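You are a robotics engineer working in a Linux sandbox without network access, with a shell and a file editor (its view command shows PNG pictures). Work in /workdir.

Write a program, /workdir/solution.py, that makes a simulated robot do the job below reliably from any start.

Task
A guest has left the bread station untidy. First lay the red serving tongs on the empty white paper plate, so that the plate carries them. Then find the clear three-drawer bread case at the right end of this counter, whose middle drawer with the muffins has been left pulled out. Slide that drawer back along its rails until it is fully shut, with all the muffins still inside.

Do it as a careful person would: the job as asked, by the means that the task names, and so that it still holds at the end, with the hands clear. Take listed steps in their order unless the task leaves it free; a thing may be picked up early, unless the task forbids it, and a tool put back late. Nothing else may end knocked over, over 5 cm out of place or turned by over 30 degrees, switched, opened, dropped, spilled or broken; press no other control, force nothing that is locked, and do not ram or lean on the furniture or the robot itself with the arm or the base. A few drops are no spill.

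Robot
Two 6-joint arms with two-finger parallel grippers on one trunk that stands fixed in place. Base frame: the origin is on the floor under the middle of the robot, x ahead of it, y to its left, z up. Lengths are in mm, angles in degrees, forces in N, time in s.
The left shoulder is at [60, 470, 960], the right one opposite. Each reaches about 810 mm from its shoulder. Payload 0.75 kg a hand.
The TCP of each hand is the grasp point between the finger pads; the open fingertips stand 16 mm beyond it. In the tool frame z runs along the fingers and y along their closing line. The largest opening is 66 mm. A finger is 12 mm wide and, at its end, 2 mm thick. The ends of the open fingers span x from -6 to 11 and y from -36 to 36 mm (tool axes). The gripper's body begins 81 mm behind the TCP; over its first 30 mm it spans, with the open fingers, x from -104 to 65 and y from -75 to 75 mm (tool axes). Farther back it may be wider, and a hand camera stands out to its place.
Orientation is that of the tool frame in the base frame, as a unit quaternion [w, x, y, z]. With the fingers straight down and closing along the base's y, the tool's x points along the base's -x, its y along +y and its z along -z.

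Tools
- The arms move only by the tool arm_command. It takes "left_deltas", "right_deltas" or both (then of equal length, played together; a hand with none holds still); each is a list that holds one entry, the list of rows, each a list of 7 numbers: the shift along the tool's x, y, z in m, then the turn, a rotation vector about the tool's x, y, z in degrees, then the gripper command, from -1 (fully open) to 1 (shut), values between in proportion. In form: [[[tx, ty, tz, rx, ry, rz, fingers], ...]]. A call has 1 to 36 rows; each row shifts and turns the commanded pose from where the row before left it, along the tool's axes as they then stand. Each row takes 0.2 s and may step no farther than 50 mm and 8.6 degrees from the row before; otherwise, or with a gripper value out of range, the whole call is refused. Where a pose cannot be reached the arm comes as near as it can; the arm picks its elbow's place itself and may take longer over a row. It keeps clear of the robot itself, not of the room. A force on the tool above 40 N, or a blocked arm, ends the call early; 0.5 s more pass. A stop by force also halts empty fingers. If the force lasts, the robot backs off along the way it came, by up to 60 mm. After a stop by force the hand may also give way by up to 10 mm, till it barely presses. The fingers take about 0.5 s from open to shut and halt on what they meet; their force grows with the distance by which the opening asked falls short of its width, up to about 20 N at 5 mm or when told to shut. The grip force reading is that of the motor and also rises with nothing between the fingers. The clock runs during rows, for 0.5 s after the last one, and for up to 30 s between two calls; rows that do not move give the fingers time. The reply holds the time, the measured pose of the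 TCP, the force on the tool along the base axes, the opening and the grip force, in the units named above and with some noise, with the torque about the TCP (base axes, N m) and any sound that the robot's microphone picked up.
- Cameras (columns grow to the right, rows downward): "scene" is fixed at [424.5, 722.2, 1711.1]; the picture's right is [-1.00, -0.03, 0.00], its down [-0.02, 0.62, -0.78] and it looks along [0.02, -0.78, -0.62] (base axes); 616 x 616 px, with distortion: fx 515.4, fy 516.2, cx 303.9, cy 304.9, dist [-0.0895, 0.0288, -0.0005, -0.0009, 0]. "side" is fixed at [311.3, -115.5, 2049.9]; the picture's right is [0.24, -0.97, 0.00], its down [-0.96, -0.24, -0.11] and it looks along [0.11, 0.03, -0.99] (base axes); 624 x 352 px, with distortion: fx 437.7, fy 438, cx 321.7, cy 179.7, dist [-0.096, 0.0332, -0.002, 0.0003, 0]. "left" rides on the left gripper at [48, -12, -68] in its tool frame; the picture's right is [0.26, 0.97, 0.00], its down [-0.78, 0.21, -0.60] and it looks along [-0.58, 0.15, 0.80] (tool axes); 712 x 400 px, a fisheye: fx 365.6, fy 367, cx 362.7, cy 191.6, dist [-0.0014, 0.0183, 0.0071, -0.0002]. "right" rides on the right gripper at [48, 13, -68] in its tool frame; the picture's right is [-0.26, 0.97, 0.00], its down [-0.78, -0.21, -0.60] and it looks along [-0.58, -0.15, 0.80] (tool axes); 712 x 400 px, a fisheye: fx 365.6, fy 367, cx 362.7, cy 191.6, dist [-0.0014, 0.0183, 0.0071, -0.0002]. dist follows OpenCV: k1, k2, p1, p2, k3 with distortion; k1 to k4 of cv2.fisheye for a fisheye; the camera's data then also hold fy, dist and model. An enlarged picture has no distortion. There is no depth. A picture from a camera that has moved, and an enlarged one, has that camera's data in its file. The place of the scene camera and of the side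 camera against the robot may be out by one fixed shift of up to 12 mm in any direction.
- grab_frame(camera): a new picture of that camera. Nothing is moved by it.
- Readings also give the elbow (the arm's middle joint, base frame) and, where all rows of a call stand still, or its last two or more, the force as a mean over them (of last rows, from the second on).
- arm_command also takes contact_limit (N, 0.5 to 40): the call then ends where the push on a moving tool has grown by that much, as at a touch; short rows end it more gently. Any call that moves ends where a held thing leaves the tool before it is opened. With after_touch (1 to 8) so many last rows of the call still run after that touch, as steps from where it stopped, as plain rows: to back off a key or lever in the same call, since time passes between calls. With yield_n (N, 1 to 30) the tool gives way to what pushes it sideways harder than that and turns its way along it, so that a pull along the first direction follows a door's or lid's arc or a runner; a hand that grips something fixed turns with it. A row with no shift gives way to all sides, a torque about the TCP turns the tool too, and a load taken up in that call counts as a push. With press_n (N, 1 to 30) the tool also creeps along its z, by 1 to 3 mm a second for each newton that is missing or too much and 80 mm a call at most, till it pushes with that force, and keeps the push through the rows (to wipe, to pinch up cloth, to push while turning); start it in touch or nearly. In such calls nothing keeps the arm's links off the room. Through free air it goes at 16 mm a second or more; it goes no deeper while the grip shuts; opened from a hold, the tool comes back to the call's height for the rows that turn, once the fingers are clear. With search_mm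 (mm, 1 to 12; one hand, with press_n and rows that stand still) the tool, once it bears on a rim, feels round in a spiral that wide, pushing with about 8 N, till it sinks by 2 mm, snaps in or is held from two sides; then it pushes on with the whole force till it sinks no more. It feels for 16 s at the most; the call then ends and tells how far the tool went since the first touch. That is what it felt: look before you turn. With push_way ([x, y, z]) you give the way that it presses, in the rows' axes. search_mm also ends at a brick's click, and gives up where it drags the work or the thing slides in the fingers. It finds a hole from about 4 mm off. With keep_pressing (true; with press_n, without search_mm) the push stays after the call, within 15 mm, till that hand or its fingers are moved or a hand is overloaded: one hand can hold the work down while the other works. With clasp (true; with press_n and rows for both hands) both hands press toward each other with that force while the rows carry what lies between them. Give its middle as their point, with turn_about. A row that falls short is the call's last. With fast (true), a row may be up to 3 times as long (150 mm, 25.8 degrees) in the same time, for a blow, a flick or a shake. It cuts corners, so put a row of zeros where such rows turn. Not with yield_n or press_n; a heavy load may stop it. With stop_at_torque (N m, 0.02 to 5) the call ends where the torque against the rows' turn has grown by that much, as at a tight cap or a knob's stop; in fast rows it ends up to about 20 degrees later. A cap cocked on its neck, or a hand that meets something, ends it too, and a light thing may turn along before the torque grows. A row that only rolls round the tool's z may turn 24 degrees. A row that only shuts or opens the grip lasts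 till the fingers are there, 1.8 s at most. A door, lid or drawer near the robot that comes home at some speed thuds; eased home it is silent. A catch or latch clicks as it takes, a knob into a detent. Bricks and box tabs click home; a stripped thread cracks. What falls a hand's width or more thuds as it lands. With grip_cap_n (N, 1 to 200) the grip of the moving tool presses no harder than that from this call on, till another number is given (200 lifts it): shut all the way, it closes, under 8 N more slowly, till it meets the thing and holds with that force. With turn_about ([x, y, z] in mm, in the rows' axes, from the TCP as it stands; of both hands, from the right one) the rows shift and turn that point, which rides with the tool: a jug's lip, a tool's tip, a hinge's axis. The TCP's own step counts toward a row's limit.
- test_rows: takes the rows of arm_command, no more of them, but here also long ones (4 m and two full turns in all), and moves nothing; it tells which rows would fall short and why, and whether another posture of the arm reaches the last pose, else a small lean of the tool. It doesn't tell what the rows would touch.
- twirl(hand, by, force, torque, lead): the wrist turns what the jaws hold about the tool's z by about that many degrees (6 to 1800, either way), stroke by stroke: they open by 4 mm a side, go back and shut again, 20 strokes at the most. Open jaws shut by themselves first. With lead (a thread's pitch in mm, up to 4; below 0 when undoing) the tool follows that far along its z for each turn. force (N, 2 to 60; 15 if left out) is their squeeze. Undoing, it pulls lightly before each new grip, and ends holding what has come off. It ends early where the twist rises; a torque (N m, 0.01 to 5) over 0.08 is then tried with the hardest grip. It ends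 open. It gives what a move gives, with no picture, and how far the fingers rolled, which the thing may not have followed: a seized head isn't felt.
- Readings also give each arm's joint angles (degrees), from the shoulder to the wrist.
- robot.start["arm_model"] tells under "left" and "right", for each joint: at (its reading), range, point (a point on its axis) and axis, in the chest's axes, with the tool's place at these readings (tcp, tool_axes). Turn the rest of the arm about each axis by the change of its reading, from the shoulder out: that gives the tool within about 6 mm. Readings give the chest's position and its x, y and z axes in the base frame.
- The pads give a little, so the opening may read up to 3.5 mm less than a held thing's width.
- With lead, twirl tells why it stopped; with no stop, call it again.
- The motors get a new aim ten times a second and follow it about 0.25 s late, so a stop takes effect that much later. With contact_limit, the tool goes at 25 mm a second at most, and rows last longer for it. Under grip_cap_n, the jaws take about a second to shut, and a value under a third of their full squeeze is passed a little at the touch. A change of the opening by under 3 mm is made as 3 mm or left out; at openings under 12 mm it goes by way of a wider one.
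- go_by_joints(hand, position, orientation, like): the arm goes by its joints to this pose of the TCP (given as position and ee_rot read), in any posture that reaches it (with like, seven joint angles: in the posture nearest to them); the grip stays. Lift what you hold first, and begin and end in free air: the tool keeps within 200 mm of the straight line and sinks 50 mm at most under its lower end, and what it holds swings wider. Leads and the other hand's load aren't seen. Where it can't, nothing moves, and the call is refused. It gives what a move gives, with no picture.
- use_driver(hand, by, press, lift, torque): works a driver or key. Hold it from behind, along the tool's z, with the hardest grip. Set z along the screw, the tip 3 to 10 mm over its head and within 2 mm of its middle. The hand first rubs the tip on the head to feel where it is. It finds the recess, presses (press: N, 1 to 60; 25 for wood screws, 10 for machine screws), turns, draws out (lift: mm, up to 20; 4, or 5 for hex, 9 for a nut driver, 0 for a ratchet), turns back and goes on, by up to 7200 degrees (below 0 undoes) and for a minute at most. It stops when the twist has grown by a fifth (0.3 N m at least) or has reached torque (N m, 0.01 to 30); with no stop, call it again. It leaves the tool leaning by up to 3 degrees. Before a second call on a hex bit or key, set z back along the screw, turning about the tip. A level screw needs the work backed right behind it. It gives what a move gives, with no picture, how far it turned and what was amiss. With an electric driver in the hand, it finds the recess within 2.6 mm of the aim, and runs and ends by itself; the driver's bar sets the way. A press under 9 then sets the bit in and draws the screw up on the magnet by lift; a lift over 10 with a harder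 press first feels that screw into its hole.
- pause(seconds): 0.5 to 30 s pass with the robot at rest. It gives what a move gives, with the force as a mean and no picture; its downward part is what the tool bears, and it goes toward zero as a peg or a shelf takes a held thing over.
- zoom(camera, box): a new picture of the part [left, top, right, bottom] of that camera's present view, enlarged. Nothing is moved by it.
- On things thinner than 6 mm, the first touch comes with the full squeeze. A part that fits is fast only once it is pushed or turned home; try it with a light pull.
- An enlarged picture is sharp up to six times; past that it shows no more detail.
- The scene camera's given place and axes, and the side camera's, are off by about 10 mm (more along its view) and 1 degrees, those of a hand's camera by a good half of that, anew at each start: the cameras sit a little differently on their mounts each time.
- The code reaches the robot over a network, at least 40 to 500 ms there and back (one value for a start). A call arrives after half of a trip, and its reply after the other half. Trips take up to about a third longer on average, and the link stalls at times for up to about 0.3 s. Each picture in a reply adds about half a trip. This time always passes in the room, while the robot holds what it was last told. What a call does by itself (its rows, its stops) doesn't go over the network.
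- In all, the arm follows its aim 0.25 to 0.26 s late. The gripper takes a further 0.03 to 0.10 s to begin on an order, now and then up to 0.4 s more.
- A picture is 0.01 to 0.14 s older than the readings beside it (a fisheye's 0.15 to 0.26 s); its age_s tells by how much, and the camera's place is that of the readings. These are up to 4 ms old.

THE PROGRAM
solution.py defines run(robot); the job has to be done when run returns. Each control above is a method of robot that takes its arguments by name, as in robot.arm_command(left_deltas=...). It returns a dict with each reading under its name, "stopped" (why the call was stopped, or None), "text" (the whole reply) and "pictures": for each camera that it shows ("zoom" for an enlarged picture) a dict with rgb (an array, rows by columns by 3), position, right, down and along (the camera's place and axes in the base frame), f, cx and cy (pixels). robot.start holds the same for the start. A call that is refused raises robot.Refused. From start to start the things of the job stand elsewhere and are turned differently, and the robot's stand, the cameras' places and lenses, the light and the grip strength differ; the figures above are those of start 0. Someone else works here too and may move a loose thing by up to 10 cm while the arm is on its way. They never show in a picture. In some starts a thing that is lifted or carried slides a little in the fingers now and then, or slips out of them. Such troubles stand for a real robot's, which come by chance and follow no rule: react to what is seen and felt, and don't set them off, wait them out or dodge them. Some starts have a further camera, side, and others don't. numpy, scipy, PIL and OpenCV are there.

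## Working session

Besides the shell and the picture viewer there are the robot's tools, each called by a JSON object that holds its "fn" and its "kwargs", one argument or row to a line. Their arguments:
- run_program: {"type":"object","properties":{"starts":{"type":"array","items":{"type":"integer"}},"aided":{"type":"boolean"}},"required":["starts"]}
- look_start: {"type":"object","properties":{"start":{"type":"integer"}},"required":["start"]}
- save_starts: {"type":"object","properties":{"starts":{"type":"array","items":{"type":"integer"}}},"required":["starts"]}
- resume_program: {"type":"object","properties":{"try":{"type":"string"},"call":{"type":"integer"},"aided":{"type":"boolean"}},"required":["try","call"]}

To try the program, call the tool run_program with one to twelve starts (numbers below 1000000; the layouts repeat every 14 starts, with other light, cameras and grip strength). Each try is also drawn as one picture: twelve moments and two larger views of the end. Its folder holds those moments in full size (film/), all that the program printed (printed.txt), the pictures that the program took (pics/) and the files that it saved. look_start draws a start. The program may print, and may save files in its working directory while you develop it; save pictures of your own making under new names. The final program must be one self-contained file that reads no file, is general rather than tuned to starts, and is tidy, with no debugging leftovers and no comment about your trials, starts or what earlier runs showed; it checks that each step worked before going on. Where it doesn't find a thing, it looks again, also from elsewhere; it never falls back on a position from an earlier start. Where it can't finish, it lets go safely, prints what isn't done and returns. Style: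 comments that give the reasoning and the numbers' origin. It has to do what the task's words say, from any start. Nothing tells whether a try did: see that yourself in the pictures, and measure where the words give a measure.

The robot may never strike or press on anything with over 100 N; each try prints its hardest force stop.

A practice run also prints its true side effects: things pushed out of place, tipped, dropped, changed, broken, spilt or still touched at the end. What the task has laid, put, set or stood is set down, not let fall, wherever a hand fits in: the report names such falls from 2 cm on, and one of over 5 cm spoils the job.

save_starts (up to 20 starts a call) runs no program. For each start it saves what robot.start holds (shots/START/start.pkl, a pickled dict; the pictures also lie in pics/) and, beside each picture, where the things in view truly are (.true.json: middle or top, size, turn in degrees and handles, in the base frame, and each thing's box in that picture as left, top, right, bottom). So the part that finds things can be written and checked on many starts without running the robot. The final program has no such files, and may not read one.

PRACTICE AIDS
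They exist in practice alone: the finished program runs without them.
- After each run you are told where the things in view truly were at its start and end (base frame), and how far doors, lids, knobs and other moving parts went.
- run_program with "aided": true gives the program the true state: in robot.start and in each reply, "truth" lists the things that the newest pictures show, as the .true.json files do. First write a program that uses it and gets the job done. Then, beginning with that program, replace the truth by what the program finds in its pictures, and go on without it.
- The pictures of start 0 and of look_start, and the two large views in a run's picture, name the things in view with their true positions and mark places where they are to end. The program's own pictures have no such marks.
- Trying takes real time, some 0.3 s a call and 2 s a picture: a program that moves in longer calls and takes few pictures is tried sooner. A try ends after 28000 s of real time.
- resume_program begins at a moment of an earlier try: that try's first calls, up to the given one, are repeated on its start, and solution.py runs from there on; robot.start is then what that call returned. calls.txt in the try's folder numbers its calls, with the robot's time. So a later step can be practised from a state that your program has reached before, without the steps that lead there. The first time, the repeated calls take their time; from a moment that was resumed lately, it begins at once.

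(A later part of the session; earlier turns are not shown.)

```bash
cd /workdir && cat src/g_arm.py
```

```text
# ---------------------------------------------------------------------------------------------
# Moving

RISING_LEAD = 20.0      # sag and the shoulder's friction: the command's height over a rising tool


class Arm:
    """One arm. Its soft joints stick up to 35 mm short of a command, so fine moves go by the readings."""

    def __init__(self, robot, side):
        self.robot, self.side = robot, side
        self.fingers = -1.0
        self.aim = np.zeros(6)
        self.read(robot.start)
        self.aim = self.pose.copy()         # the commanded pose
        self.mount = (0.5, np.zeros(3))     # the best score of mount_error so far, and its shift
        self.corrected(robot.start["pictures"][side])

    def read(self, reply):
        w, x, y, z = reply[self.side + "_ee_rot"]
        self.axes = Rotation.from_quat([x, y, z, w]).as_matrix()
        self.pose = pose_of(reply[self.side + "_position"], self.axes, self.aim)
        self.force = np.array(reply[self.side + "_ft_force"], float)
        self.width = reply[self.side + "_gripper_width"]
        self.heard = " ".join(line for line in reply["text"].splitlines() if line.startswith("heard"))

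    def send(self, aims):
        """Command these poses, one a row. A stop leaves the command where the tool then is."""
        # A last row at rest lets the arm settle: a hand camera's picture is a quarter second old.
        aims, stops = np.vstack([aims, aims[-1]]), 0
        while len(aims):
            way, aims = np.vstack([self.aim, aims[:36]]), aims[36:]
            axes = tool_axes(way)
            shifts = np.einsum("nij,ni->nj", axes[:-1], np.diff(way[:, :3], axis=0)) / 1000.0
            turns = Rotation.from_matrix(axes[:-1].swapaxes(1, 2) @ axes[1:]).as_rotvec(degrees=True)
            rows = np.column_stack([shifts, turns, np.full(len(shifts), self.fingers)]).tolist()
            reply = self.robot.arm_command(**{self.side + "_deltas": [rows]})
            self.aim = way[-1].copy()
            self.read(reply)
            if reply["stopped"]:
                self.aim, stops = self.pose.copy(), stops + 1
                # Near the end of the reach, friction alone can read as 40 N: go on, three times at most.
                if "force" not in reply["stopped"] or spare_reach(self.side, self.pose) > 25.0 or stops > 3:
                    raise Setback(f"the {self.side} arm was {reply['stopped']}")
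                rest = way[np.argmin(np.linalg.norm((way - self.pose) * STRIDE, axis=1)):]
                aims = np.vstack([between(self.aim, rest[0], 5.0), rest, aims])

    def travel(self, *poses, step=24.0):
        """Go through free air, where being a centimetre off doesn't matter."""
        corners = (self.aim,) + poses
        self.send(np.vstack([between(a, b, step) for a, b in zip(corners, corners[1:])]))

    def reach(self, pose, within=np.inf, tries=3, step=12.0):
        """Move the command by what is missing to the pose, till the tool is that near."""
        for _ in range(tries):
            # Friction and sag explain this much at most; more would press on something.
            lead = np.clip(self.aim - self.pose, [-15, -15, -12, -5, -6, -5], [15, 15, 35, 5, 6, 5])
            # Where the upper arm has to rise, the hand would dip till the shoulder gets going.
            rising = joints(self.side, pose)[0][2] > joints(self.side, self.pose)[0][2] + 2.0
            slack = max(RISING_LEAD - lead[2], 0.0) if rising else 0.0
            self.travel(nodded(self.side, self.aim, slack), nodded(self.side, pose + lead, slack), step=step)
            if np.linalg.norm((self.pose - pose)[:3]) <= within:
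                break

    def sink(self, lowest, expected):
        """Go down till something bears the hand, or to the lowest height; True if something does.

        The arm gives by 1 mm a newton, so a touch shows as the tool falling behind its command.
        Only the shoulder moves, so that no other joint's friction blurs that. The shoulder's own has
        to be taken up first, hence more lag is asked for far above the expected touch.
        """
        free_lag, lag, borne = 7.0, 0.0, False
        for _ in range(40):
            height = self.pose[2]
            if borne or height < lowest + 2.0:
                break
            self.travel(nodded(self.side, self.aim, -4.0))
            lag = self.pose[2] - self.aim[2]
            if height - self.pose[2] > 2.5:
                free_lag = max(lag, 0.0)
            else:
                borne = lag > (free_lag + 4.5 if self.pose[2] < expected + 10.0 else 15.0)
        if lag > free_lag + 2.0:
            self.travel(nodded(self.side, self.aim, lag - free_lag))    # stop pressing
        return borne

    def set_fingers(self, *commands):
        """Give the fingers these commands in turn, with time for each, the tool at rest."""
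        for self.fingers in commands:
            self.send([self.aim] * 3)

    def swing(self, angle):
        """From one tucked pose to another, round the shoulder."""
        start = self.aim[3]
        if abs(angle - start) > 2.0:
            self.travel(*tucked(self.side, np.linspace(start, angle, int(abs(angle - start) / 20.0) + 2)))

    def view(self):
        return self.corrected(self.robot.grab_frame(camera=self.side)["pictures"][self.side])

    def corrected(self, picture):
        """A picture of the hand camera, its place set right by the open fingers."""
        view = View(picture)
        if self.width > 64.0 and self.pose[2] > TONGS_Z + 90.0:     # nothing lies between them
            self.mount = max(self.mount, mount_error(view, self.pose[:3], self.axes), key=lambda m: m[0])
        view.origin += self.axes @ self.mount[1]
        return view
```

```bash
cd /workdir && cat src/h_job.py
```

```text
# ---------------------------------------------------------------------------------------------
# The job

REST_BEARING = 90.0         # pointing left, an arm hides nothing on the counter from a fixed camera
LOOKOUT_BEARINGS = {"left": (-48.0, -25.0), "right": (12.0, 42.0)}      # together they cover the counter

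HELD_WIDTH = (8.0, 20.0)    # both arms of the tongs, squeezed together, read 12 mm; one alone, 5 mm
WELL_ON_PLATE = 50.0        # this far off centre, the tongs' weight is still well within the plate's foot

PUSH_TILT = 65.0            # so flat that the hand's bracket passes under the top drawer's handle
PUSH_Z = HANDLE_Z + 45.0    # on the drawer's front, where fingers and camera clear its handle
PUSH_SHORT = 21.0           # from the TCP to the front's inner face while the fingertips touch it
DEPTH_DOUBT = 35.0          # a fixed camera and the arm may differ this much on where the drawer is


class Job:
    def __init__(self, robot):
        self.robot = robot
        self.arms = {side: Arm(robot, side) for side in SHOULDERS}
        # What must be added to each fixed camera's given place to agree with the arms.
        self.shifts = {name: np.zeros(3) for name in ("scene", "side") if name in robot.start["pictures"]}
        self.station = Station()

    # Looking

    def view(self, camera):
        view = View(self.robot.grab_frame(camera=camera)["pictures"][camera])
        view.origin += self.shifts[camera]
        return view

    def looks(self):
        """(camera, view) from one place after another: the fixed cameras first, then the hands'."""
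        for arm in self.arms.values():
            arm.swing(REST_BEARING)
        for camera in self.shifts:
            yield camera, self.view(camera)
        for side, arm in self.arms.items():
            for angle in LOOKOUT_BEARINGS[side]:
                arm.swing(angle)
                # As high as the arm goes with ease, and tilted so as to see from the edge to the case.
                arm.travel(pose_at(raised(tucked(side, angle), 100.0, 20.0)[:3], angle, 10.0))
                view = arm.view()
                arm.travel(tucked(side, angle))
                arm.swing(REST_BEARING)
                yield side, view

    def seek(self, name, finder):
        """Look till the finder sees the thing. Gives what it found, and in which view."""
        for camera, view in self.looks():
            find = finder(view)
            if find:
                self.station.enter(name, camera, find)
                return find, view
        raise Trouble(f"no camera shows the {name}")

    def survey(self):
        station = self.station
        self.seek("plate", find_plate)
        self.seek("counter", lambda view: find_edge(view, station.places["plate"]))
        self.seek("holder", lambda view: find_holder(view, station.places["plate"], station.heading))
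        self.seek("muffins", lambda view: find_muffins(view, station.heading))

    def find_tongs_and_plate(self):
        """A fresh look at the two loose things. Gives the tongs, and whether the plate carries them."""
        last = self.station.places["plate"]
        try:
            plate, view = self.seek("plate", lambda view: find_plate(view, last) or find_plate(view))
        except Trouble:
            # Tongs that have slipped onto its rim hold the plate tipped up, so that it doesn't look
            # round. It falls back when they are lifted, and is looked for again then.
            tongs, _ = self.seek("tongs", find_tongs)
            if apart(tongs.place, last) > PLATE_RADIUS + TIPS_X + 20.0:
                raise
            return tongs.sloping(0.0), False
        tongs = find_tongs(view)    # in one picture, the camera's error is the same for both
        if not tongs:
            tongs, view = self.seek("tongs", find_tongs)
        # One picture doesn't tell their height: on the plate they are that much nearer to the camera.
        lifted = view.on_level(tongs.place, ON_PLATE_Z)
        off = apart(lifted, plate.place)
        note("tongs", tongs.match, tongs.seen, tongs.place, tongs.heading, "off", off)
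        return Tongs(lifted if off < PLATE_RADIUS else tongs.place, turned(tongs.heading)), off < WELL_ON_PLATE

    def tie(self, tongs, held=False):
        """Set the fixed cameras' shifts by these tongs, whose place an arm knows; follow the plate."""
        station = self.station
        for camera in set(self.shifts) & set(station.cameras.values()):
            view = self.view(camera)
            seen = fit_tongs(view, tongs, FAR_SLACK, TONGS_SPREAD) if held else find_tongs(view, tongs)
            if station.cameras["plate"] in (camera, *self.arms):
                plate = find_plate(view, station.places["plate"])
                if plate:
                    station.enter("plate", camera, plate)
            note("tie", camera, seen and (seen.match, seen.seen, wrap(seen.heading - tongs.heading), tongs.place - seen.place), self.shifts[camera])
            if seen and seen.sure and abs(wrap(seen.heading - tongs.heading)) < 20.0:
                # The camera is off by 8 cm at most, and once it is tied only the arm's own error is left.
                by = (tongs.place - seen.place) * [1, 1, 0]
                if np.linalg.norm(by) < (45.0 if self.shifts[camera].any() else 100.0):
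                    self.shifts[camera] += by
                    station.shift(camera, by)

    # The tongs

    def lay_tongs(self):
        """Handle the tongs, leg by leg and afresh after each setback, till they are seen on the plate."""
        for tries in itertools.count():
            tongs, on_plate = self.find_tongs_and_plate()
            if on_plate:
                return
            if tries == 10:
                raise Trouble("too many tries at the tongs went wrong")
            leg = plan_leg(self.station, tongs.place, grips_on(tongs.heading))
            arm = self.arms[leg.grip.side]
            try:
                self.put(arm, *self.pick(arm, tongs, leg))
            except Setback as setback:
                print(f"Trying again: {setback}.")
            finally:
                self.withdraw(arm)

    def line_up(self, arm, tongs, leg):
        """Come down over the tongs in stages, led by the hand camera. Gives them and the grip's pose."""
        hover = above(leg.start, LOOK_HEIGHTS[0])
        arm.swing(bearing(arm.side, hover))
        arm.travel(hover)
        stage, planned_for = 0, None
        for _ in range(12):
            tongs = find_tongs(arm.view(), tongs)
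            if tongs is None:
                raise Setback("the hand camera doesn't show the tongs")
            note("hand", stage, tongs.match, tongs.seen, tongs.place, tongs.heading, Rotation.from_matrix(turned(tongs.heading).T @ tongs.axes).as_rotvec(degrees=True), arm.mount)
            flip = 180.0 * round((arm.aim[3] - tongs.heading) / 180.0)      # either end may be ahead
            heading = tongs.heading + flip
            if planned_for is None or apart(tongs.place, planned_for) > 25.0:
                # Only now is it known where the station stands for the arms, or the tongs were moved.
                if stage > 0:
                    arm.reach(raised(arm.pose, 35.0, 20.0))
                self.tie(tongs)
                leg = plan_leg(self.station, tongs.place, grips_on(tongs.heading, [arm.side], [flip]))
                other = plan_leg(self.station, tongs.place, grips_on(tongs.heading))
                note("plan", leg, other)
                if other.cost < leg.cost - 1.5:
                    raise Setback("the tongs call for another grip")
                if leg.margin < -18.0:      # the hand's balls are about that much too big
                    raise Trouble("no arm has room to take the tongs to the plate")
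                stage, planned_for = 0, tongs.place
            start = taking(leg.grip, tongs.place, heading)
            ahead, aside, _ = (arm.pose - above(start, LOOK_HEIGHTS[stage]))[:3] @ turned(heading)
            twist = abs(arm.pose[3] - start[3])
            if stage == 2 and abs(aside) < 4.0 and abs(ahead) < 12.0 and twist < 4.0:
                return tongs, start
            if stage == 2:
                # Turning back, the hand goes up to twice as far as it reads: ask for half the way.
                start = raised(start, 0.0, -0.5 * ahead)
            elif np.hypot(ahead, aside) < 30.0 and twist < 15.0:
                stage += 1      # only when roughly in line, lest the hand sweep sideways low down
            arm.reach(above(start, LOOK_HEIGHTS[stage]), within=5.0, tries=2)
        raise Setback("the hand doesn't come into line with the tongs")

    def pick(self, arm, tongs, leg):
        """Take the tongs and lift them. Gives the grip, their pose in the hand, and the hand's level."""
        tongs, start = self.line_up(arm, tongs, leg)
        arm.reach(raised(start, 14.0), step=8.0)
        arm.sink(start[2], start[2])
        mark("bottom", arm)
        if arm.pose[2] > start[2] + 9.0:
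            raise Setback("the fingers stand on something")
        arm.set_fingers(1.0)
        mark("gripped", arm)
        self.check_hold(arm)
        # The fingers have centred the tongs and turned them into line.
        offset = (tongs.place - arm.pose[:3]) @ turned(arm.pose[3]) * [1, 0, 1]
        flip = 180.0 * round((tongs.heading - arm.pose[3]) / 180.0)
        lifted = raised(pose_at(arm.pose[:3], *start[3:5]), CARRY_HEIGHT)
        # Lifting stretches the arm further, so near the end of its reach the hand also draws in.
        lifted[:3] -= np.clip(20.0 - spare_reach(arm.side, lifted), 0.0, 25.0) * unit(bearing(arm.side, lifted))
        arm.reach(lifted, within=8.0, step=8.0)
        mark("lifted", arm)
        self.check_hold(arm)
        return Grip(arm.side, start[3], flip, start[4], offset[0], 0.0), Tongs(offset, turned(flip)), lifted[2]

    @staticmethod
    def check_hold(arm):
        if not HELD_WIDTH[0] < arm.width < HELD_WIDTH[1]:
            raise Setback(f"the fingers are at {arm.width:.0f} mm, so they don't hold both arms of the tongs")

    def held(self, arm, in_hand):
        """The tongs as they hang now. Where they slide, they swivel about the pads, which the hand camera shows."""
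        self.check_hold(arm)
        hand, view = turned(arm.pose[3]), arm.view()
        tongs = Tongs(arm.pose[:3] + hand @ in_hand.place, hand @ in_hand.axes)
        fits = [fit_tongs(view, tongs.sloping(angle), HELD_SLACK, TONGS_SPREAD) for angle in (0.0, -20.0, 20.0)]
        best = max(fits, key=lambda fit: fit.match)
        note("held", *[(f.match, f.slope) for f in fits])
        # Little of them is in view, so only a close match and a slope of over 10 degrees count.
        if best.match < 0.95 or abs(best.slope) < 10.0:
            return tongs
        # Their near end can rise only till it meets the camera's housing.
        blades_ahead = np.sign(in_hand.axes[0, 0])
        return tongs.sloping(blades_ahead * min(blades_ahead * best.slope, 53.0 - arm.pose[4]))

    def put(self, arm, grip, in_hand, level):
        """Carry the tongs to the plate, or to a spot on the way to it, and set them down."""
        leg = None
        for _ in range(4):
            tongs = self.held(arm, in_hand)
            self.tie(tongs, held=True)
            grip = grip._replace(heading=arm.pose[3])
            last, leg = leg, plan_leg(self.station, tongs.place - CARRY_HEIGHT * UP, [grip])
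            note("carry", leg)
            plate = self.station.places["plate"]
            # On arrival, see whether the plate is still there. A correction of under 15 mm gains nothing.
            if last and last.onto_plate == leg.onto_plate and (
                    not leg.onto_plate or apart(tongs.place, plate) < apart(leg.goal, plate) + 15.0):
                break
            self.carry(arm, in_hand, carried(leg.end, level))
            mark("carried", arm)
        rest = leg.goal[2] - in_hand.place[2]
        arm.reach(raised(arm.pose, rest + 18.0 - arm.pose[2]), step=6.0)
        if not arm.sink(rest - 28.0, rest):
            raise Setback("nothing bears the tongs where they were to lie")
        mark("down", arm)
        arm.set_fingers(0.3, -0.1, -1.0)    # by steps, so that the tongs don't spring open
        mark("opened", arm)

    def carry(self, arm, in_hand, end):
        """Take the held tongs to a pose, in steps so short that the arm's sag is made up for on the way."""
        start = pose_at(arm.pose[:3], arm.pose[3], end[4])
        via = carried(best_way(arm.side, start, end, self.station)[1], end[2])
        for pose in np.vstack([between(start, via, 45.0), between(via, end, 45.0)]):
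            # Tongs that hang askew go that much higher, lest their low end sweep the plate along.
            excess = np.clip(abs(self.held(arm, in_hand).slope) - CARRY_SLOPE, 0.0, 15.0)
            pose = raised(pose, TIPS_X * np.radians(excess))
            arm.reach(pose)
        if np.linalg.norm((arm.pose - pose)[:3]) > 8.0:
            arm.reach(pose)

    def withdraw(self, arm):
        """Set down what the hand still holds, draw it up off the counter and tuck the arm."""
        if arm.fingers > -1.0:
            for _ in range(3):
                if arm.width < 2.0 or arm.sink(TONGS_Z - 20.0, ON_PLATE_Z):
                    break
                # With nothing under them, the tongs have come past the edge: go 6 cm farther in.
                arm.reach(carried(arm.pose), within=10.0)
                arm.reach(arm.pose + [*(60.0 * unit(self.station.heading)), 0, 0, 0])
            arm.set_fingers(0.3, -0.1, -1.0)
        low = pose_at([*arm.pose[:2], TONGS_Z], *arm.pose[3:5])
        if arm.pose[2] < TONGS_Z + 60.0:
            arm.reach(raised(arm.pose, 40.0, 8.0), within=12.0, tries=2, step=8.0)
        hover = above(low, LOOK_HEIGHTS[0] + 15.0)
        arm.travel(hover, tucked(arm.side, bearing(arm.side, hover)))

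    # The drawer

    def shut_drawer(self):
        """Push the drawer home, and make sure by feel, by ear and by eye that it stays there."""
        station = self.station
        camera = station.cameras["muffins"]
        for again in (False, True, True):
            gap, clicked = self.push_drawer()
            # In the shut case the muffins are mostly hidden; where they show, they must be well inside.
            row = camera in self.shifts and find_muffins(self.view(camera), station.heading)
            if row:
                gap = max(gap, CASE_DEPTH + PANE_AHEAD - station.local(row.place)[0])
            note("gap", gap, clicked)
            # A drawer that has stopped at the case's front without a click gets a second push.
            if gap < DEPTH_DOUBT and (clicked or again):
                return
        raise Trouble(f"the drawer stays about {gap:.0f} mm out")

    def push_drawer(self):
        """Push with the shut fingertips, square on the middle of the drawer's front.

        Gives how far short of the case's front it stopped, and whether its catch clicked.
        """
        arm, station = self.arms["right"], self.station
        row, middle, _ = station.local(station.places["muffins"])
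        front, home = row - PANE_AHEAD - PUSH_SHORT, CASE_DEPTH - PUSH_SHORT

        def pose(depth):
            return pose_at(station.placed(np.array([depth, middle, PUSH_Z])), station.heading, PUSH_TILT)

        clear = pose(front - 2 * DEPTH_DOUBT)
        arm.swing(0.0)
        arm.travel(clear)
        try:
            arm.set_fingers(1.0)
            arm.reach(pose(front - DEPTH_DOUBT - 10.0), within=5.0, tries=2)
            mark("prepush", arm)
            clicked = self.push(arm, pose, home)
            gap = home - station.local(arm.pose[:3])[0]
            note("pushed", gap, clicked)
            # Let up slowly, so that the drawer doesn't spring back off its stop. Going backwards the
            # hand sags, so it is also lifted: its fingertips are not to drag on the handle.
            arm.travel(raised(arm.aim, RISING_LEAD, 30.0), step=2.0)
        finally:
            arm.reach(clear)
            arm.travel(tucked("right", 0.0))
            arm.set_fingers(-1.0)
        arm.swing(REST_BEARING)
        return gap, clicked

    def push(self, arm, pose, home):
        """Push along the rails till the drawer goes no farther. Tells whether it clicked."""
        inward = unit(self.station.heading)
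        clicked, force, sliding = False, 0.0, [10.0]
        depth = self.station.local(arm.pose[:3])[0]
        for _ in range(150):
            # Short steps ease it home. Against the stop, each millimetre adds up to 5 N.
            step = 1.5 if clicked or force > 24.0 else 3.0 if depth > home - DEPTH_DOUBT - 10.0 else 10.0
            # Each step also mends a millimetre of the hand's drift off its line.
            mended = arm.aim + np.clip(pose(depth) - arm.pose, -1.0, 1.0)
            try:
                arm.travel(raised(mended, 0.0, -step), step=5.0)
            except Setback:
                return clicked or "click" in arm.heard
            before, depth = depth, self.station.local(arm.pose[:3])[0]
            force = -arm.force @ inward
            clicked |= "click" in arm.heard
            stalled = depth - before < 0.4 * step
            if clicked:
                # The catch takes within a millimetre of the stop; a light press closes that too.
                if stalled or force > np.median(sliding[-5:]) + 6.0:
                    break
            elif not stalled:
                sliding.append(force)
            elif force > 36.0:      # just under the arm's own stop: 25 N for a drawer, and the friction
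                break
        return clicked


def run(robot):
    job = Job(robot)
    undone = ["the tongs aren't on the plate", "the drawer isn't shut"]
    try:
        job.survey()
        job.lay_tongs()
        undone = undone[1:]
        job.shut_drawer()
        # Someone may have moved the tongs or the plate meanwhile; if not, this only looks.
        undone = ["the tongs haven't stayed on the plate"]
        job.lay_tongs()
    except (Trouble, robot.Refused) as trouble:
        print(f"Not done: {' and '.join(undone)}, because {trouble}.")
    else:
        print("Done: the tongs lie on the plate and the drawer is shut.")
```

View /workdir/runs/030_start2009/film.png

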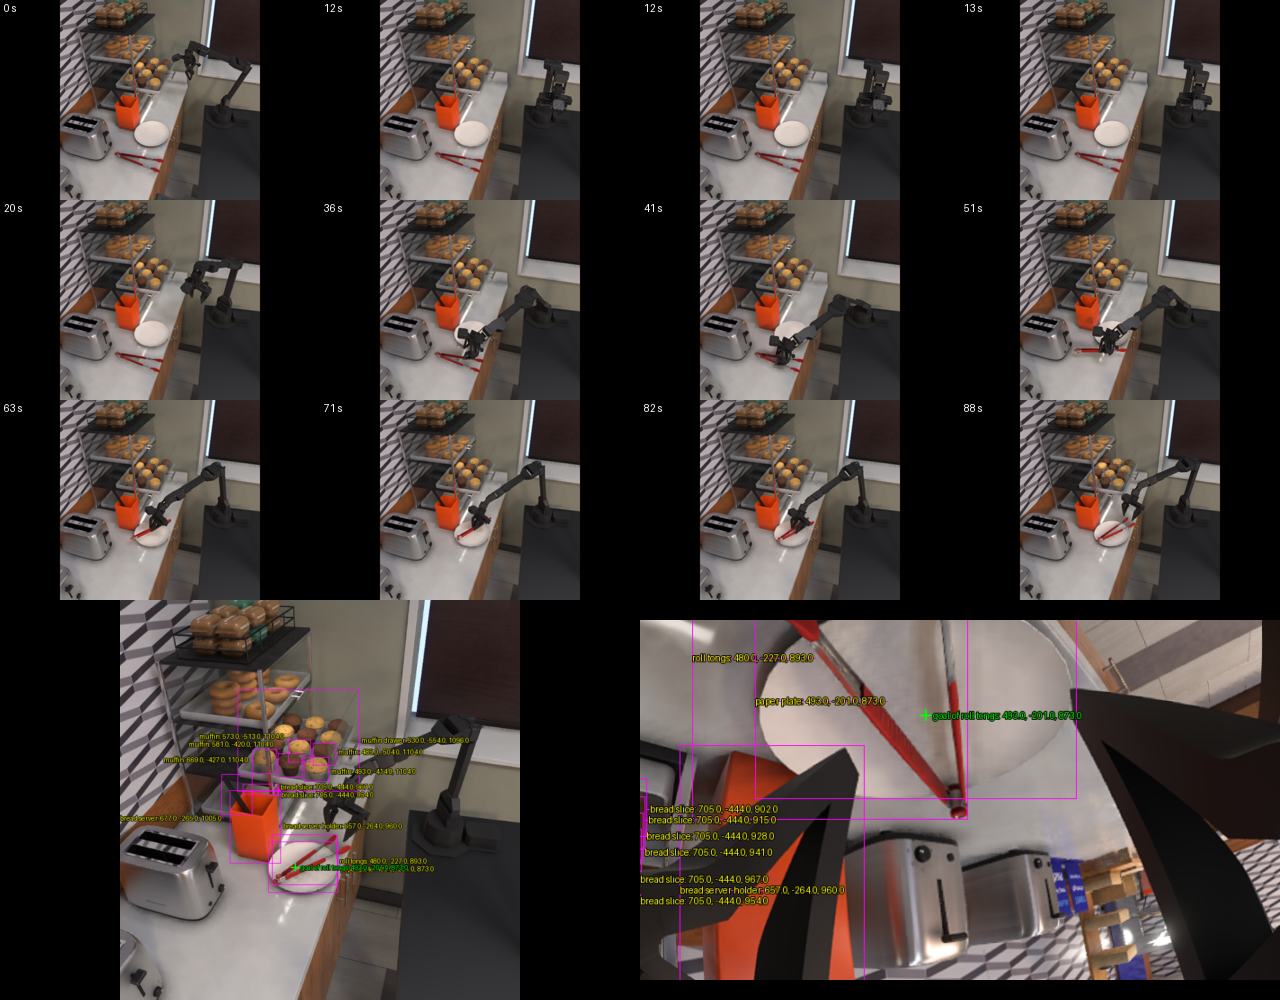

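```bash
cd /workdir && cat src/e_station.py && cat dev_tail.py && cat build.py && cat lg.py && ls runs/030_start2009/pics runs/030_start2009/film
```

```text
# ---------------------------------------------------------------------------------------------
# The station as a whole

class Station:
    """Where the things on the counter are, and which camera showed each."""

    def __init__(self):
        self.places, self.headings, self.cameras = {}, {}, {}

    def enter(self, name, camera, find):
        self.places[name], self.headings[name], self.cameras[name] = find.place, find.heading, camera

    def shift(self, camera, by):
        """Move all that this camera showed."""
        for name in self.places:
            if self.cameras[name] == camera:
                self.places[name] = self.places[name] + by

    @property
    def heading(self):
        """Into the counter, and so along the drawer's rails."""
        return self.headings["counter"]

    def local(self, points):
        """Points in the counter's frame: depth behind its edge, way along it to the left, and height."""
        return (points - self.places["counter"] * [1, 1, 0]) @ turned(self.heading)

    def placed(self, local):
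        return local @ turned(self.heading).T + self.places["counter"] * [1, 1, 0]

    def gap(self, points):
        """The distance from each point to the nearest obstacle."""
        points = self.local(points)
        return np.min([np.linalg.norm(np.maximum(np.maximum(low - points, points - high), 0), axis=-1)
                       for low, high in self.obstacles()], axis=0)

    def obstacles(self):
        """Boxes, as their low and high corners in the counter's frame."""
        (deep, aside, _), (row, middle, _) = (self.local(self.places[name]) for name in ("holder", "muffins"))
        pane, half = row - PANE_AHEAD - 6.0, HOLDER_HALF + 3.0
        return np.array([
            [(285, -3000, 0), (900, 3000, COUNTER_Z + 195)],                                # the toasters
            [(deep - half, aside - half, 0), (900, aside + half, COUNTER_Z + 310)],         # holder and utensils
            [(CASE_DEPTH, middle - 220, 0), (900, middle + 220, 2000)],                     # the case
            [(pane, middle - 205, HANDLE_Z - 45), (900, middle + 205, HANDLE_Z + 150)],     # the drawer
            [(pane - 40, middle - 60, HANDLE_Z - 12), (900, middle + 60, HANDLE_Z + 12)]])  # its handle




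# ======== DEV ONLY ========
import pickle, time, traceback
np.set_printoptions(precision=1, suppress=True, linewidth=250)
LOG = []
SPY = None
def _fmt(a):
    if isinstance(a, (float, np.floating)): return "%.2f" % a
    if isinstance(a, Find): return "%.2f %s %.1f" % (a.score, a.place[:2], a.heading)
    if isinstance(a, tuple): return "(" + " ".join(map(_fmt, a)) + ")"
    if isinstance(a, Leg): return "[%s plate=%d cost %.2f margin %.0f short %.0f start %s end %s]" % (a.grip.side, a.onto_plate, a.cost, a.margin, a.grip.short, a.start[:5].round(), a.end[:4].round())
    return str(a)
TEXT = []
def out(*a): TEXT.append(" ".join(map(str, a)))
def note(*a):
    out("##", " ".join(map(_fmt, a)))
def mark(tag, arm):
    out("@@", tag, "pose", arm.pose, "lead", arm.aim - arm.pose, "w", arm.width)
    if MARK_PICS and tag in MARK_PICS:
        SPY.tag = tag
        SPY.grab_frame(camera=arm.side)
        SPY.tag = ""
MARK_PICS = ()
BLIND = False
NO_SIDE = False
class Spy:
    def __init__(s, robot):
        s.r = robot; s.start = robot.start; s.Refused = robot.Refused; s.last = robot.start; s.tag = ""; s.n = 0; s.known = {}; s.t = time.process_time()
    def truth(s, r):
        o = []
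        for t in r.get("truth") or []:
            if t["name"] == "roll tongs": v = "T%s y%s t%s f%s" % ([int(x) for x in t["handles"][0]], int(t["yaw"]), t["tilt"], int(t["foot_top_z"][0]))
            elif t["name"] == "paper plate": v = "P%s" % [int(x) for x in t["centre"]]
            elif t["name"] == "muffin drawer": v = "D%s" % t["now"]
            else: continue
            if s.known.get(t["name"]) != v: o.append(v)
            s.known[t["name"]] = v
        return " ".join(o)
    def arm_command(s, **k):
        r = s.r.arm_command(**k); s.last = r; s.n += 1
        side = "left" if "left_deltas" in k else "right"
        extra = [l for l in r["text"].split("\n") if "joints allow" not in l and not l.startswith(("left_", "right_", "chest", "time_s", "stops so far"))]
        out("%3d t%.0f" % (s.n, r["time_s"]), side[0], len(k[side + "_deltas"][0]), np.array(r[side + "_position"]), "F", np.round(r[side + "_ft_force"]), "w", r[side + "_gripper_width"], s.truth(r), extra or "")
        return r
    def grab_frame(s, camera):
        r = s.r.grab_frame(camera=camera); s.n += 1
        if BLIND and camera in ("scene", "side"): r["pictures"][camera]["rgb"] = np.random.default_rng(0).integers(100, 110, r["pictures"][camera]["rgb"].shape).astype(np.uint8)
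        pic = dict(r["pictures"][camera]); pic.pop("rgb")
        LOG.append(dict(n=s.n, tag=s.tag, cam=camera, pic=pic, truth=r.get("truth"), last={k: v for k, v in s.last.items() if k not in ("pictures", "text", "arm_model")}))
        out("%3d pic" % s.n, camera, s.truth(r))
        return r
    def __getattr__(s, k): return getattr(s.r, k)
_print = print
def print(*a):
    _print(*[str(x)[:200] if not str(x).startswith("Traceback") else x for x in a]); out("!!", *a)
_run = run
def run(robot):
    global SPY
    SPY = Spy(robot)
    if NO_SIDE: SPY.start = dict(robot.start, pictures={k: v for k, v in robot.start['pictures'].items() if k != 'side'})
    try: _run(SPY)
    except Exception: print(traceback.format_exc())
    open("trace.txt", "w").write("\n".join(TEXT) + "\n")
    pickle.dump(LOG, open("log.pkl", "wb"))
    print("cpu %.0f" % (time.process_time() - SPY.t))
SLIP = {}
_reach = Arm.reach
def _slipping(arm, *a, **k):
    _reach(arm, *a, **k)
    if SLIP and arm.fingers == 1 and 8 < arm.width < 20:
        plate = next(t["centre"] for t in SPY.start["truth"] if t["name"] == "paper plate")
        if apart(arm.pose, plate) < SLIP.get(int(plate[0]), 0):
            SLIP.clear(); out("!! Try dev: tongs let go on purpose at %.0f" % apart(arm.pose, plate))
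            arm.fingers = -1.0; arm.send([arm.aim] * 2); arm.fingers = 1.0; arm.send([arm.aim] * 3)
Arm.reach = _slipping
import sys,glob,re
s=''.join(open(f).read() for f in sorted(glob.glob('/workdir/src/[a-z]_*.py')))
if sys.argv[1]=='dev': s+=open('/workdir/dev_tail.py').read()+''.join(a+'\n' for a in sys.argv[2:])
else: s=re.sub(r'^ *(note|mark)\(.*\)\n','',s,flags=re.M)
open('/workdir/solution.py','w').write(s)
compile(s,'solution.py','exec'); print(len(s.splitlines()),'lines')
from dv import *
from mont import mont
import time,sys
exec(''.join(open(f).read() for f in sorted(glob.glob('/workdir/src/[a-f]_*.py'))))
np.set_printoptions(precision=1,suppress=True,linewidth=220)
def entries(run):
    L=pickle.load(open(f'/workdir/runs/{run}/log.pkl','rb'))
    F=[f for f in sorted(glob.glob(f"/workdir/runs/{run}/pics/*.png")) if not f.split('/')[-1].startswith('000')]
    assert len(F)==len(L),(len(F),len(L))
    for e,f in zip(L,F): e['file']=f
    return L
def view_of(e):
    p=dict(e['pic']); p['rgb']=cv2.imread(e['file'])[:,:,::-1].copy(); return View(p)
def tr(e,name):
    return next((t for t in e['truth'] or [] if t['name']==name),None)
def tcp(e,side):
    w,x,y,z=e['last'][side+'_ee_rot']; return np.array(e['last'][side+'_position']),Rotation.from_quat([x,y,z,w]).as_matrix()
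runs/030_start2009/film:
00_0s.png
01_12s.png
02_12s.png
03_13s.png
04_20s.png
05_36s.png
06_41s.png
07_51s.png
08_63s.png
09_71s.png
10_82s.png
11_88s.png

runs/030_start2009/pics:
000_left.json
000_left.png
000_right.json
000_right.png
000_scene.json
000_scene.png
000_side.json
000_side.png
005_scene.json
005_scene.png
006_scene.json
006_scene.png
007_scene.json
007_scene.png
008_scene.json
008_scene.png
009_scene.json
009_scene.png
013_right.json
013_right.png
014_scene.json
014_scene.png
017_right.json
017_right.png
019_right.json
019_right.png
030_right.json
030_right.png
031_scene.json
031_scene.png
032_right.json
032_right.png
034_right.json
034_right.png
036_right.json
036_right.png
039_right.json
039_right.png
041_right.json
041_right.png
043_right.json
043_right.png
046_right.json
046_right.png
048_right.json
048_right.png
049_scene.json
049_scene.png
```

```bash
cd /workdir && cat src/b_see.py
```

```text
# ---------------------------------------------------------------------------------------------
# Pictures

# Things are searched for in plan views: pictures redrawn as seen from straight above, with
# 2 mm cells, over all of the counter that either arm can reach. Rows run along x, columns along y.
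CELL = 2.0
PLAN_X = np.arange(200.0, 900.0, CELL)
PLAN_Y = np.arange(-900.0, 800.0, CELL)

# What a search gives. Scores run from 0 to 1; the least that each search accepts lies between what
# a partly hidden thing scores and what the best look-alike does.
Find = namedtuple("Find", "score place heading")


def smooth(image, sigma):
    return cv2.GaussianBlur(np.asarray(image, np.float32), (0, 0), sigma)


def ramp(value, low, high):
    """0 at low, 1 at high, even in between."""
    return np.clip((value - low) / (high - low), 0.0, 1.0).astype(np.float32)


class View:
    """One picture with its camera, freed of its colour cast."""

    def __init__(self, picture):
        self.origin = np.array(picture["position"], float)
        self.axes = np.array([picture[k] for k in ("right", "down", "along")], float)
        self.focal = np.array([picture["f"], picture.get("fy", picture["f"])], float)
        self.centre = np.array([picture["cx"], picture["cy"]], float)
        self.dist = np.array(picture.get("dist", np.zeros(5)), float)
        self.fisheye = picture.get("model") == "fisheye"

        # The bright, nearly colourless pixels are the counter and the plate: make them grey.
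        rgb = smooth(picture["rgb"], 0.6) + 1.0
        self.glare = rgb.mean(axis=2) > 251.0       # burnt out, but for the grain
        sample = rgb[::3, ::3].reshape(-1, 3)
        level = sample.mean(axis=1)
        pale = np.ptp(sample, axis=1) < 0.3 * level
        pale &= level >= np.percentile(level[pale] if pale.any() else level, 60)
        grey = sample[pale] if pale.any() else np.full((1, 3), 150.0)
        self.rgb = rgb * np.median(grey.mean(axis=1, keepdims=True) / grey, axis=0).astype(np.float32)
        self.size = np.array(rgb.shape[1::-1])
        self.light = self.rgb.mean(axis=2) / np.float32(np.median(grey))    # 1 on the counter

        r, g, b = cv2.split(self.rgb)
        self.strength = (r - b) / (r + b + 12.0)    # 0 for grey; 12 keeps dark grain out of it
        # The hue stays the same where a thin part blends with grey. It is about 0.03 for the
        # tongs, 0.24 for the holder, 0.35 for the dark muffins and 0.6 for the light ones.
        self.hue = (g - b) / np.maximum(r - b, 4.0)

    def red(self):
        """The tongs' red. From afar their arms are two pixels thin, and so only half as strong."""
        strong = ramp(self.strength, 0.12, 0.36) if self.fisheye else ramp(self.strength, 0.07, 0.24)
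        return strong * ramp(self.hue, 0.19, 0.12) * ramp(self.hue, -0.3, -0.15)

    def robot(self):
        """The robot is dark and colourless. What it covers counts as unseen, not as absent."""
        return ramp(self.light, 0.55, 0.42) * ramp(self.strength, 0.25, 0.15)

    def pixels(self, points):
        """Column and row of each point; far outside the picture for one behind the camera."""
        c = (np.asarray(points, float) - self.origin) @ self.axes.T
        off = np.maximum(np.hypot(c[..., 0], c[..., 1]), 1e-9)
        angle = np.arctan2(off, c[..., 2])
        k = self.dist
        if self.fisheye:
            a2 = np.minimum(angle, 1.5) ** 2
            radius = angle * (1 + a2 * (k[0] + a2 * (k[1] + a2 * (k[2] + a2 * k[3]))))
        else:
            # The tangential terms come to a fraction of a pixel and are left out.
            radius = np.tan(np.minimum(angle, 1.4))
            r2 = np.minimum(radius, 1.5) ** 2
            radius = radius * (1 + r2 * (k[0] + r2 * (k[1] + r2 * k[4])))
        return c[..., :2] * (radius / off)[..., None] * self.focal + self.centre

    def on_level(self, point, z):
        """The point at the height z that the camera sees in line with this one."""
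        return point + (self.origin - point) * (z - point[2]) / (self.origin[2] - point[2])

    def plan(self, z, *images):
        """Plan views of these images on the level z, and which cells the picture covers."""
        x, y = np.meshgrid(PLAN_X, PLAN_Y, indexing="ij")
        uv = self.pixels(np.stack([x, y, np.full_like(x, z)], axis=-1)).astype(np.float32)
        inside = ((uv >= 1) & (uv <= self.size - 2)).all(axis=-1)
        return [cv2.remap(np.asarray(i, np.float32), uv, None, cv2.INTER_LINEAR) * inside
                for i in images] + [inside]


def stencil(half):
    """The x and y offsets of the cells of a square kernel that reaches this far."""
    steps = np.arange(-int(half / CELL), int(half / CELL) + 1) * CELL
    return np.meshgrid(steps, steps, indexing="ij")


def correlate(image, kernel):
    return cv2.filter2D(image, -1, kernel.astype(np.float32), borderType=cv2.BORDER_CONSTANT)


def cells_within(radius, place):
    """The cells of a plan view that lie this near to a place."""
    return np.hypot(PLAN_X[:, None] - place[0], PLAN_Y - place[1]) < radius


def peak(score, z, heading=0.0):
    """The best cell of a plan view of scores."""
    i, j = np.unravel_index(np.argmax(score), score.shape)
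    return Find(float(score[i, j]), np.array([PLAN_X[i], PLAN_Y[j], z]), float(heading))


def best_of(finds, least):
    """The best of these finds, or None if it scores too little."""
    best = max(finds, key=lambda find: find.score)
    note("best", least, best)
    return best if best.score > least else None


def slopes(view, z):
    """Plan views of the direction in which the picture brightens, 1 long at any clear edge."""
    light, inside = view.plan(z, view.light)
    level = smooth(np.log(light + 0.1), 0.9)
    gx, gy = np.gradient(level)
    # 1.2 % a cell is a little over the grain; the picture's own border is no edge.
    scale = cv2.erode(inside.astype(np.uint8), np.ones((9, 9), np.uint8)) / np.sqrt(gx ** 2 + gy ** 2 + 0.012 ** 2)
    return (gx * scale).astype(np.float32), (gy * scale).astype(np.float32)


def find_plate(view, near=None):
    """The plate's centre: a circle of its size that is brighter inside than out.

    The robot, the tongs and glare may hide its rim. Near a known place, within the 10 cm by which it
    may have been moved, a third of the rim will do; elsewhere shading on the counter would pass for that.
    """
    gx, gy = slopes(view, PLATE_RIM_Z)
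    covered, glare, inside = view.plan(PLATE_RIM_Z, np.maximum(view.robot(), view.red()), view.glare)
    glare = cv2.erode(glare, np.ones((3, 3), np.uint8))
    free = (1.0 - cv2.dilate(covered, np.ones((7, 7), np.uint8))) * (1.0 - glare) * inside
    allowed, share = (1.0, 0.85) if near is None else (cells_within(130.0, near), 0.35)
    x, y = stencil(PLATE_RADIUS + 15)
    radius = np.maximum(np.hypot(x, y), 1.0)
    found = []
    for scale in np.linspace(0.955, 1.045, 7):      # the camera's distance is off by up to 4 %
        ring = np.exp(-0.5 * ((radius - scale * PLATE_RADIUS) / 1.5) ** 2)
        ring /= ring.sum()
        score = -correlate(gx * free, ring * x / radius) - correlate(gy * free, ring * y / radius)
        found.append(peak(allowed * score / np.maximum(correlate(free, ring), share), PLATE_RIM_Z))
    return best_of(found, 0.59 if near is None else 0.65)


def find_edge(view, plate):
    """A point on the counter's front edge; the heading points into the counter.

    It is the long straight line, 4 to 26 cm before the plate's middle, behind which it is brighter.
    """
    gx, gy = slopes(view, COUNTER_Z)
    inside, = view.plan(COUNTER_Z)
    depth, along = np.meshgrid(np.arange(-260.0, -40.0, CELL), np.arange(-450.0, 500.0, 5.0), indexing="ij")
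    found = []
    for heading in np.arange(-14.0, 14.1, 0.25):    # the robot faces the counter
        inward, left = unit(heading), unit(heading + 90)
        p = plate + depth[..., None] * inward + along[..., None] * left
        cells = np.float32((p[..., 1::-1] - [PLAN_Y[0], PLAN_X[0]]) / CELL)
        step, shown = (cv2.remap(np.float32(image), cells, None, cv2.INTER_LINEAR)
                       for image in (gx * inward[0] + gy * inward[1], inside))
        # A hand camera has little more than half of that length in view.
        score = (np.maximum(step, 0) ** 3).mean(axis=1) / np.maximum(shown.mean(axis=1), 0.6)
        found.append(Find(score.max(), plate + depth[np.argmax(score), 0] * inward, heading))
    return best_of(found, 0.55)


def find_holder(view, plate, heading):
    """The middle of the holder's foot: the upright box that best fills the orange behind the plate."""
    orange = ramp(view.strength, 0.4, 0.55) * ramp(view.hue, 0.33, 0.29) * ramp(view.hue, 0.05, 0.12)
    orange, _ = view.plan(COUNTER_Z, orange)
    # Seen on the counter's level, the box reaches from its foot to the shadow of its top.
    square = np.array([[a, b, 0.0] for a in (-1, 1) for b in (-1, 1)]) @ turned(heading).T * HOLDER_HALF
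    grow = (view.origin[2] - COUNTER_Z) / (view.origin[2] - HOLDER_TOP_Z)
    behind = plate + (PLATE_RADIUS + HOLDER_HALF) * unit(heading)
    lean = (behind - view.origin) * (grow - 1)
    outline = np.vstack([square, square * grow + lean])[:, :2]
    half = int(np.abs(outline).max() / CELL) + 12
    shape = np.zeros((2 * half + 1, 2 * half + 1), np.uint8)
    cv2.fillConvexPoly(shape, cv2.convexHull(np.int32(outline[:, ::-1] / CELL + half + 0.5)), 1)
    kernel = 2.0 * shape - cv2.dilate(shape, np.ones((17, 17), np.uint8))
    # Farther off there is wood of much the same colour. From the right, the drawer hides half the box.
    score = cells_within(180.0, behind) * correlate(orange, kernel / shape.sum())
    return best_of([peak(score, COUNTER_Z, heading)], 0.22)


def find_muffins(view, heading):
    """The middle of the muffins' front row: they stand in rows of four, light and dark in turn."""
    baked = ramp(view.strength, 0.13, 0.22) * ramp(view.hue, 0.24, 0.3)
    light, dark, _ = view.plan(MUFFIN_Z, baked * ramp(view.hue, 0.48, 0.56) * ramp(view.light, 0.45, 0.6),
                               baked * ramp(view.hue, 0.5, 0.44) * ramp(view.light, 0.8, 0.65))
    x, y = stencil(280)
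    found = []
    for angle in heading + np.arange(-4.0, 4.1, 2.0):
        inward, left = unit(angle), unit(angle + 90)
        u, v = x * inward[0] + y * inward[1], x * left[0] + y * left[1]
        fields = np.zeros((2,) + x.shape)
        # The case hides the third row from most sides, so it counts for little.
        for row, weight in enumerate((1.0, 0.8, 0.2)):
            for column in range(4):
                cap = np.hypot(u - row * MUFFIN_PITCH[0], v - (column - 1.5) * MUFFIN_PITCH[1]) < MUFFIN_RADIUS
                fields[(row + column) % 2] += weight * cap
        fields /= fields[0].sum()
        for a, b in ((light, dark), (dark, light)):
            # Both kinds must be in their places: bagels or wood alone give no score.
            score = np.minimum(correlate(a - b, fields[0]) - correlate(a, fields[1]) * 0.3,
                               correlate(b - a, fields[1]) - correlate(b, fields[0]) * 0.3)
            found.append(peak(score, MUFFIN_Z, angle))
    return best_of(found, 0.4)
```

```bash
cd /workdir && cat runs/030_start2009/pics/005_scene.json; echo; cat runs/030_start2009/pics/048_right.json; echo; cat dv.py | head -60; cat t11.py
```

```text
{"position": [237.2, 686.9, 1842.2], "right": [-0.9806, -0.1961, 0.0], "down": [-0.118, 0.5898, -0.7989], "along": [0.1567, -0.7834, -0.6015], "f": 645.6, "cx": 303.9, "cy": 304.9, "fy": 646.6, "dist": [-0.0895, 0.0288, -0.0005, -0.0009, 0], "model": "radial", "age_s": 0.074}
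{"position": [419.0, -261.1, 973.8], "right": [-0.6122, 0.774, 0.1616], "down": [0.3221, 0.0574, 0.945], "along": [0.7222, 0.6306, -0.2845], "f": 365.6, "cx": 362.7, "cy": 191.6, "fy": 367.0, "dist": [-0.0014, 0.0183, 0.0071, -0.0002], "model": "fisheye", "age_s": 0.237}
import cv2,numpy as np,json,pickle,glob
def load(path):
    j=json.load(open(path.replace('.png','.json')))
    p={k:(np.array(v) if isinstance(v,list) else v) for k,v in j.items()}
    p['rgb']=cv2.imread(path)[:,:,::-1].copy(); return p
def start(n): return pickle.load(open(f'/workdir/shots/{n}/start.pkl','rb'))
def truth(n):
    th={'muffin':[],'bagel':[]}
    for f in glob.glob(f'/workdir/shots/{n}/pics/*.true.json'):
        for t in json.load(open(f))['things']:
            if t['name'] in('muffin','bagel'):
                if t['centre'] not in th[t['name']]: th[t['name']].append(t['centre'])
            else: th[t['name']]=t
    return th
def project(p,P):
    P=np.asarray(P,float); d=P-p['position']
    c=np.stack([d@p['right'],d@p['down'],d@p['along']],-1)
    x,y=c[...,0]/c[...,2],c[...,1]/c[...,2]
    if p.get('model')=='fisheye':
        r=np.hypot(c[...,0],c[...,1]); th=np.arctan2(r,c[...,2]); k=p['dist']
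        td=th*(1+k[0]*th**2+k[1]*th**4+k[2]*th**6+k[3]*th**8); x,y=c[...,0]*td/r,c[...,1]*td/r
    elif 'dist' in p:
        k1,k2,p1,p2,k3=p['dist']; r2=x*x+y*y; f=1+k1*r2+k2*r2**2+k3*r2**3
        x,y=x*f+2*p1*x*y+p2*(r2+2*x*x),y*f+p1*(r2+2*y*y)+2*p2*x*y
    return np.stack([x*p['f']+p['cx'],y*p.get('fy',p['f'])+p['cy']],-1)
def rays(p,uv):
    uv=np.asarray(uv,float).reshape(-1,1,2); K=np.array([[p['f'],0,p['cx']],[0,p.get('fy',p['f']),p['cy']],[0,0,1]])
    if p.get('model')=='fisheye': n=cv2.fisheye.undistortPoints(uv,K,np.array(p['dist'],float))
    else: n=cv2.undistortPoints(uv,K,np.array(p.get('dist',np.zeros(5)),float))
    n=n.reshape(-1,2); d=p['along']+n[:,:1]*p['right']+n[:,1:]*p['down']
    return d/np.linalg.norm(d,axis=1,keepdims=True)
def station(n):
    t=truth(n); h=np.array(t['muffin drawer']['handles'][0]); v=np.array(t['paper plate']['centre'])[:2]-h[:2]
    a=np.arctan2(v[1],v[0])-np.arctan2(350,48); R=np.array([[np.cos(a),-np.sin(a),0],[np.sin(a),np.cos(a),0],[0,0,1]])
    return np.array([h[0],h[1],0]),R
def overlay(ns,view,t,closing=0.,pad=25,h=300,full=False):
    im=np.clip(view.rgb,0,255).astype(np.uint8)[:,:,::-1].copy(); uv=view.pixels(ns['tongs_parts'](closing)@t.axes.T+t.place)
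    lo=np.clip(uv.reshape(-1,2).min(0)-pad,0,view.size-20).astype(int); hi=np.clip(uv.reshape(-1,2).max(0)+pad,lo+20,view.size).astype(int)
    if full: lo=np.array([0,0]); hi=view.size
    k=min(h/(hi[1]-lo[1]),1.8*h/(hi[0]-lo[0])); im=cv2.resize(im[lo[1]:hi[1],lo[0]:hi[0]],None,fx=k,fy=k,interpolation=cv2.INTER_CUBIC)
    m=np.zeros(im.shape[:2],np.uint8)
    for p in uv: cv2.fillConvexPoly(m,cv2.convexHull(np.int32(np.clip((p-lo+.5)*k-.5,-9000,9000)*16)),255,8,4)
    cv2.drawContours(im,cv2.findContours(m,cv2.RETR_LIST,cv2.CHAIN_APPROX_NONE)[0],-1,(0,255,0),1)
    return im
def true_grip(t):
    a=np.radians(t['yaw']); return np.array(t['handles'][0])+15*np.array([np.cos(a),np.sin(a),0])
from dv import *
import time,sys
def note(*a): pass
exec(''.join(open(f).read() for f in sorted(glob.glob('src/[a-f]_*.py'))))
np.set_printoptions(precision=0,suppress=True,linewidth=200)
def true_station(n,err=np.zeros(3)):
    T=truth(n); o,R=station(n); hd=np.degrees(np.arctan2(R[1,0],R[0,0])); f=lambda *p:o+R@np.array(p,float)+err
    st=Station()
    for k,p in dict(counter=f(-63,350,865),plate=f(48,350,882),holder=f(218,300,865),muffins=f(88,0,1123)).items(): st.enter(k,'scene',Find(1,p,hd))
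    return st,Tongs(true_grip(T['roll tongs'])+err,turned(T['roll tongs']['yaw']))
def show(L,st):
    m,via=best_way(L.grip.side,carried(L.start),carried(L.end),st)
    return '%s plate=%d cost %.2f margin %.0f tilt %.0f short %.0f off %.0f'%(L.grip.side,L.onto_plate,L.cost,L.margin,L.grip.tilt,L.grip.short,apart(L.goal,st.places['plate']))+' %s %s %s'%(L.start[:4],via[[0,1,3]],L.end[:4])+' blade %.0f g %.0f w %.0f e %.0f'%(15+blade_room(L.goal,L.end[3]+L.grip.flip,st),stand_room(L.grip.side,L.start,st),m,stand_room(L.grip.side,L.end,st,True))
if __name__=='__main__':
  err=np.array([float(a) for a in sys.argv[1:3]]+[0]) if len(sys.argv)>2 else np.zeros(3)
  for n in range(14):
    st,t=true_station(n,err); t0=time.time(); L=plan_leg(st,t.place,grips_on(t.heading))
    print(n,show(L,st),'%.1fs'%(time.time()-t0))
    if not L.onto_plate:
        L=plan_leg(st,L.goal,grips_on(L.end[3]+L.grip.flip)); print('   ->',show(L,st))
```

```bash
cd /workdir && cp solution.py solution_030.py && cp -r src src_v5 && python3 build.py dev
```

```text
1356 lines
```

{"fn": "run_program", "kwargs": {
  "starts": [2009],
  "aided": true
}}

```text
start 2009: the program ran to its end; ended at 163 s after 99 calls; force stops 0; side effects: none; picture: runs/031_start2009/film.png
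truly, at the start (base frame, mm): roll tongs middle [512.0, -4.0, 880.0], turned 174.0 degrees; paper plate middle [492.0, -200.0, 873.0], turned -95.0 degrees; muffin drawer middle [553.0, -556.0, 1096.0], slid to 150.0 (shut 0.0, open 230.0); muffin middle [508.0, -506.0, 1104.0], turned 172.0 degrees; muffin middle [515.0, -415.0, 1104.0], turned 129.0 degrees; muffin middle [501.0, -597.0, 1104.0], turned 8.0 degrees; muffin middle [493.0, -691.0, 1104.0], turned -17.0 degrees; muffin middle [595.0, -515.0, 1104.0], turned 68.0 degrees; muffin middle [603.0, -422.0, 1104.0], turned 43.0 degrees; muffin middle [589.0, -605.0, 1104.0], turned 82.0 degrees; muffin middle [580.0, -698.0, 1104.0], turned -119.0 degrees; muffin middle [685.0, -520.0, 1104.0], turned 92.0 degrees; bagel middle [661.0, -566.0, 1273.0]; bagel middle [674.0, -445.0, 1273.0]; muffin middle [691.0, -429.0, 1104.0], turned 156.0 degrees; muffin middle [676.0, -613.0, 1104.0], turned 92.0 degrees
truly, at the end (base frame, mm): roll tongs middle [478.0, -224.0, 897.0], turned -128.0 degrees; paper plate middle [497.0, -207.0, 873.0], turned -90.0 degrees; muffin drawer middle [702.0, -568.0, 1096.0], slid to -0.0 (shut 0.0, open 230.0)
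truly, parts that move: muffin drawer slides from 0 (shut) to 230 (open) mm: 150 at the start, -0 to 150 on the way, -0 at the end; bagel toaster browning dial turns from 0 (shut) to 250 (open) degrees: 100 at the start, 100 to 100 on the way, 100 at the end; bagel toaster cancel button slides from 0 (shut) to 2 (open) mm: -0 at the start, -0 to -0 on the way, -0 at the end; bagel toaster lever slides from 0 (shut) to 76 (open) mm: -0 at the start, -0 to -0 on the way, -0 at the end; bread toaster browning dial turns from 0 (shut) to 250 (open) degrees: 100 at the start, 100 to 100 on the way, 100 at the end; bread toaster cancel button slides from 0 (shut) to 2 (open) mm: -0 at the start, -0 to -0 on the way, -0 at the end; bread toaster lever slides from 0 (shut) to 76 (open) mm: -0 at the start, -0 to -0 on the way, -0 at the end; bread cupboard door turns from 0 (shut) to 100 (open) degrees: 0 at the start, 0 to 0 on the way, 0 at the end
Done: the tongs lie on the plate and the drawer is shut.
cpu 21
```

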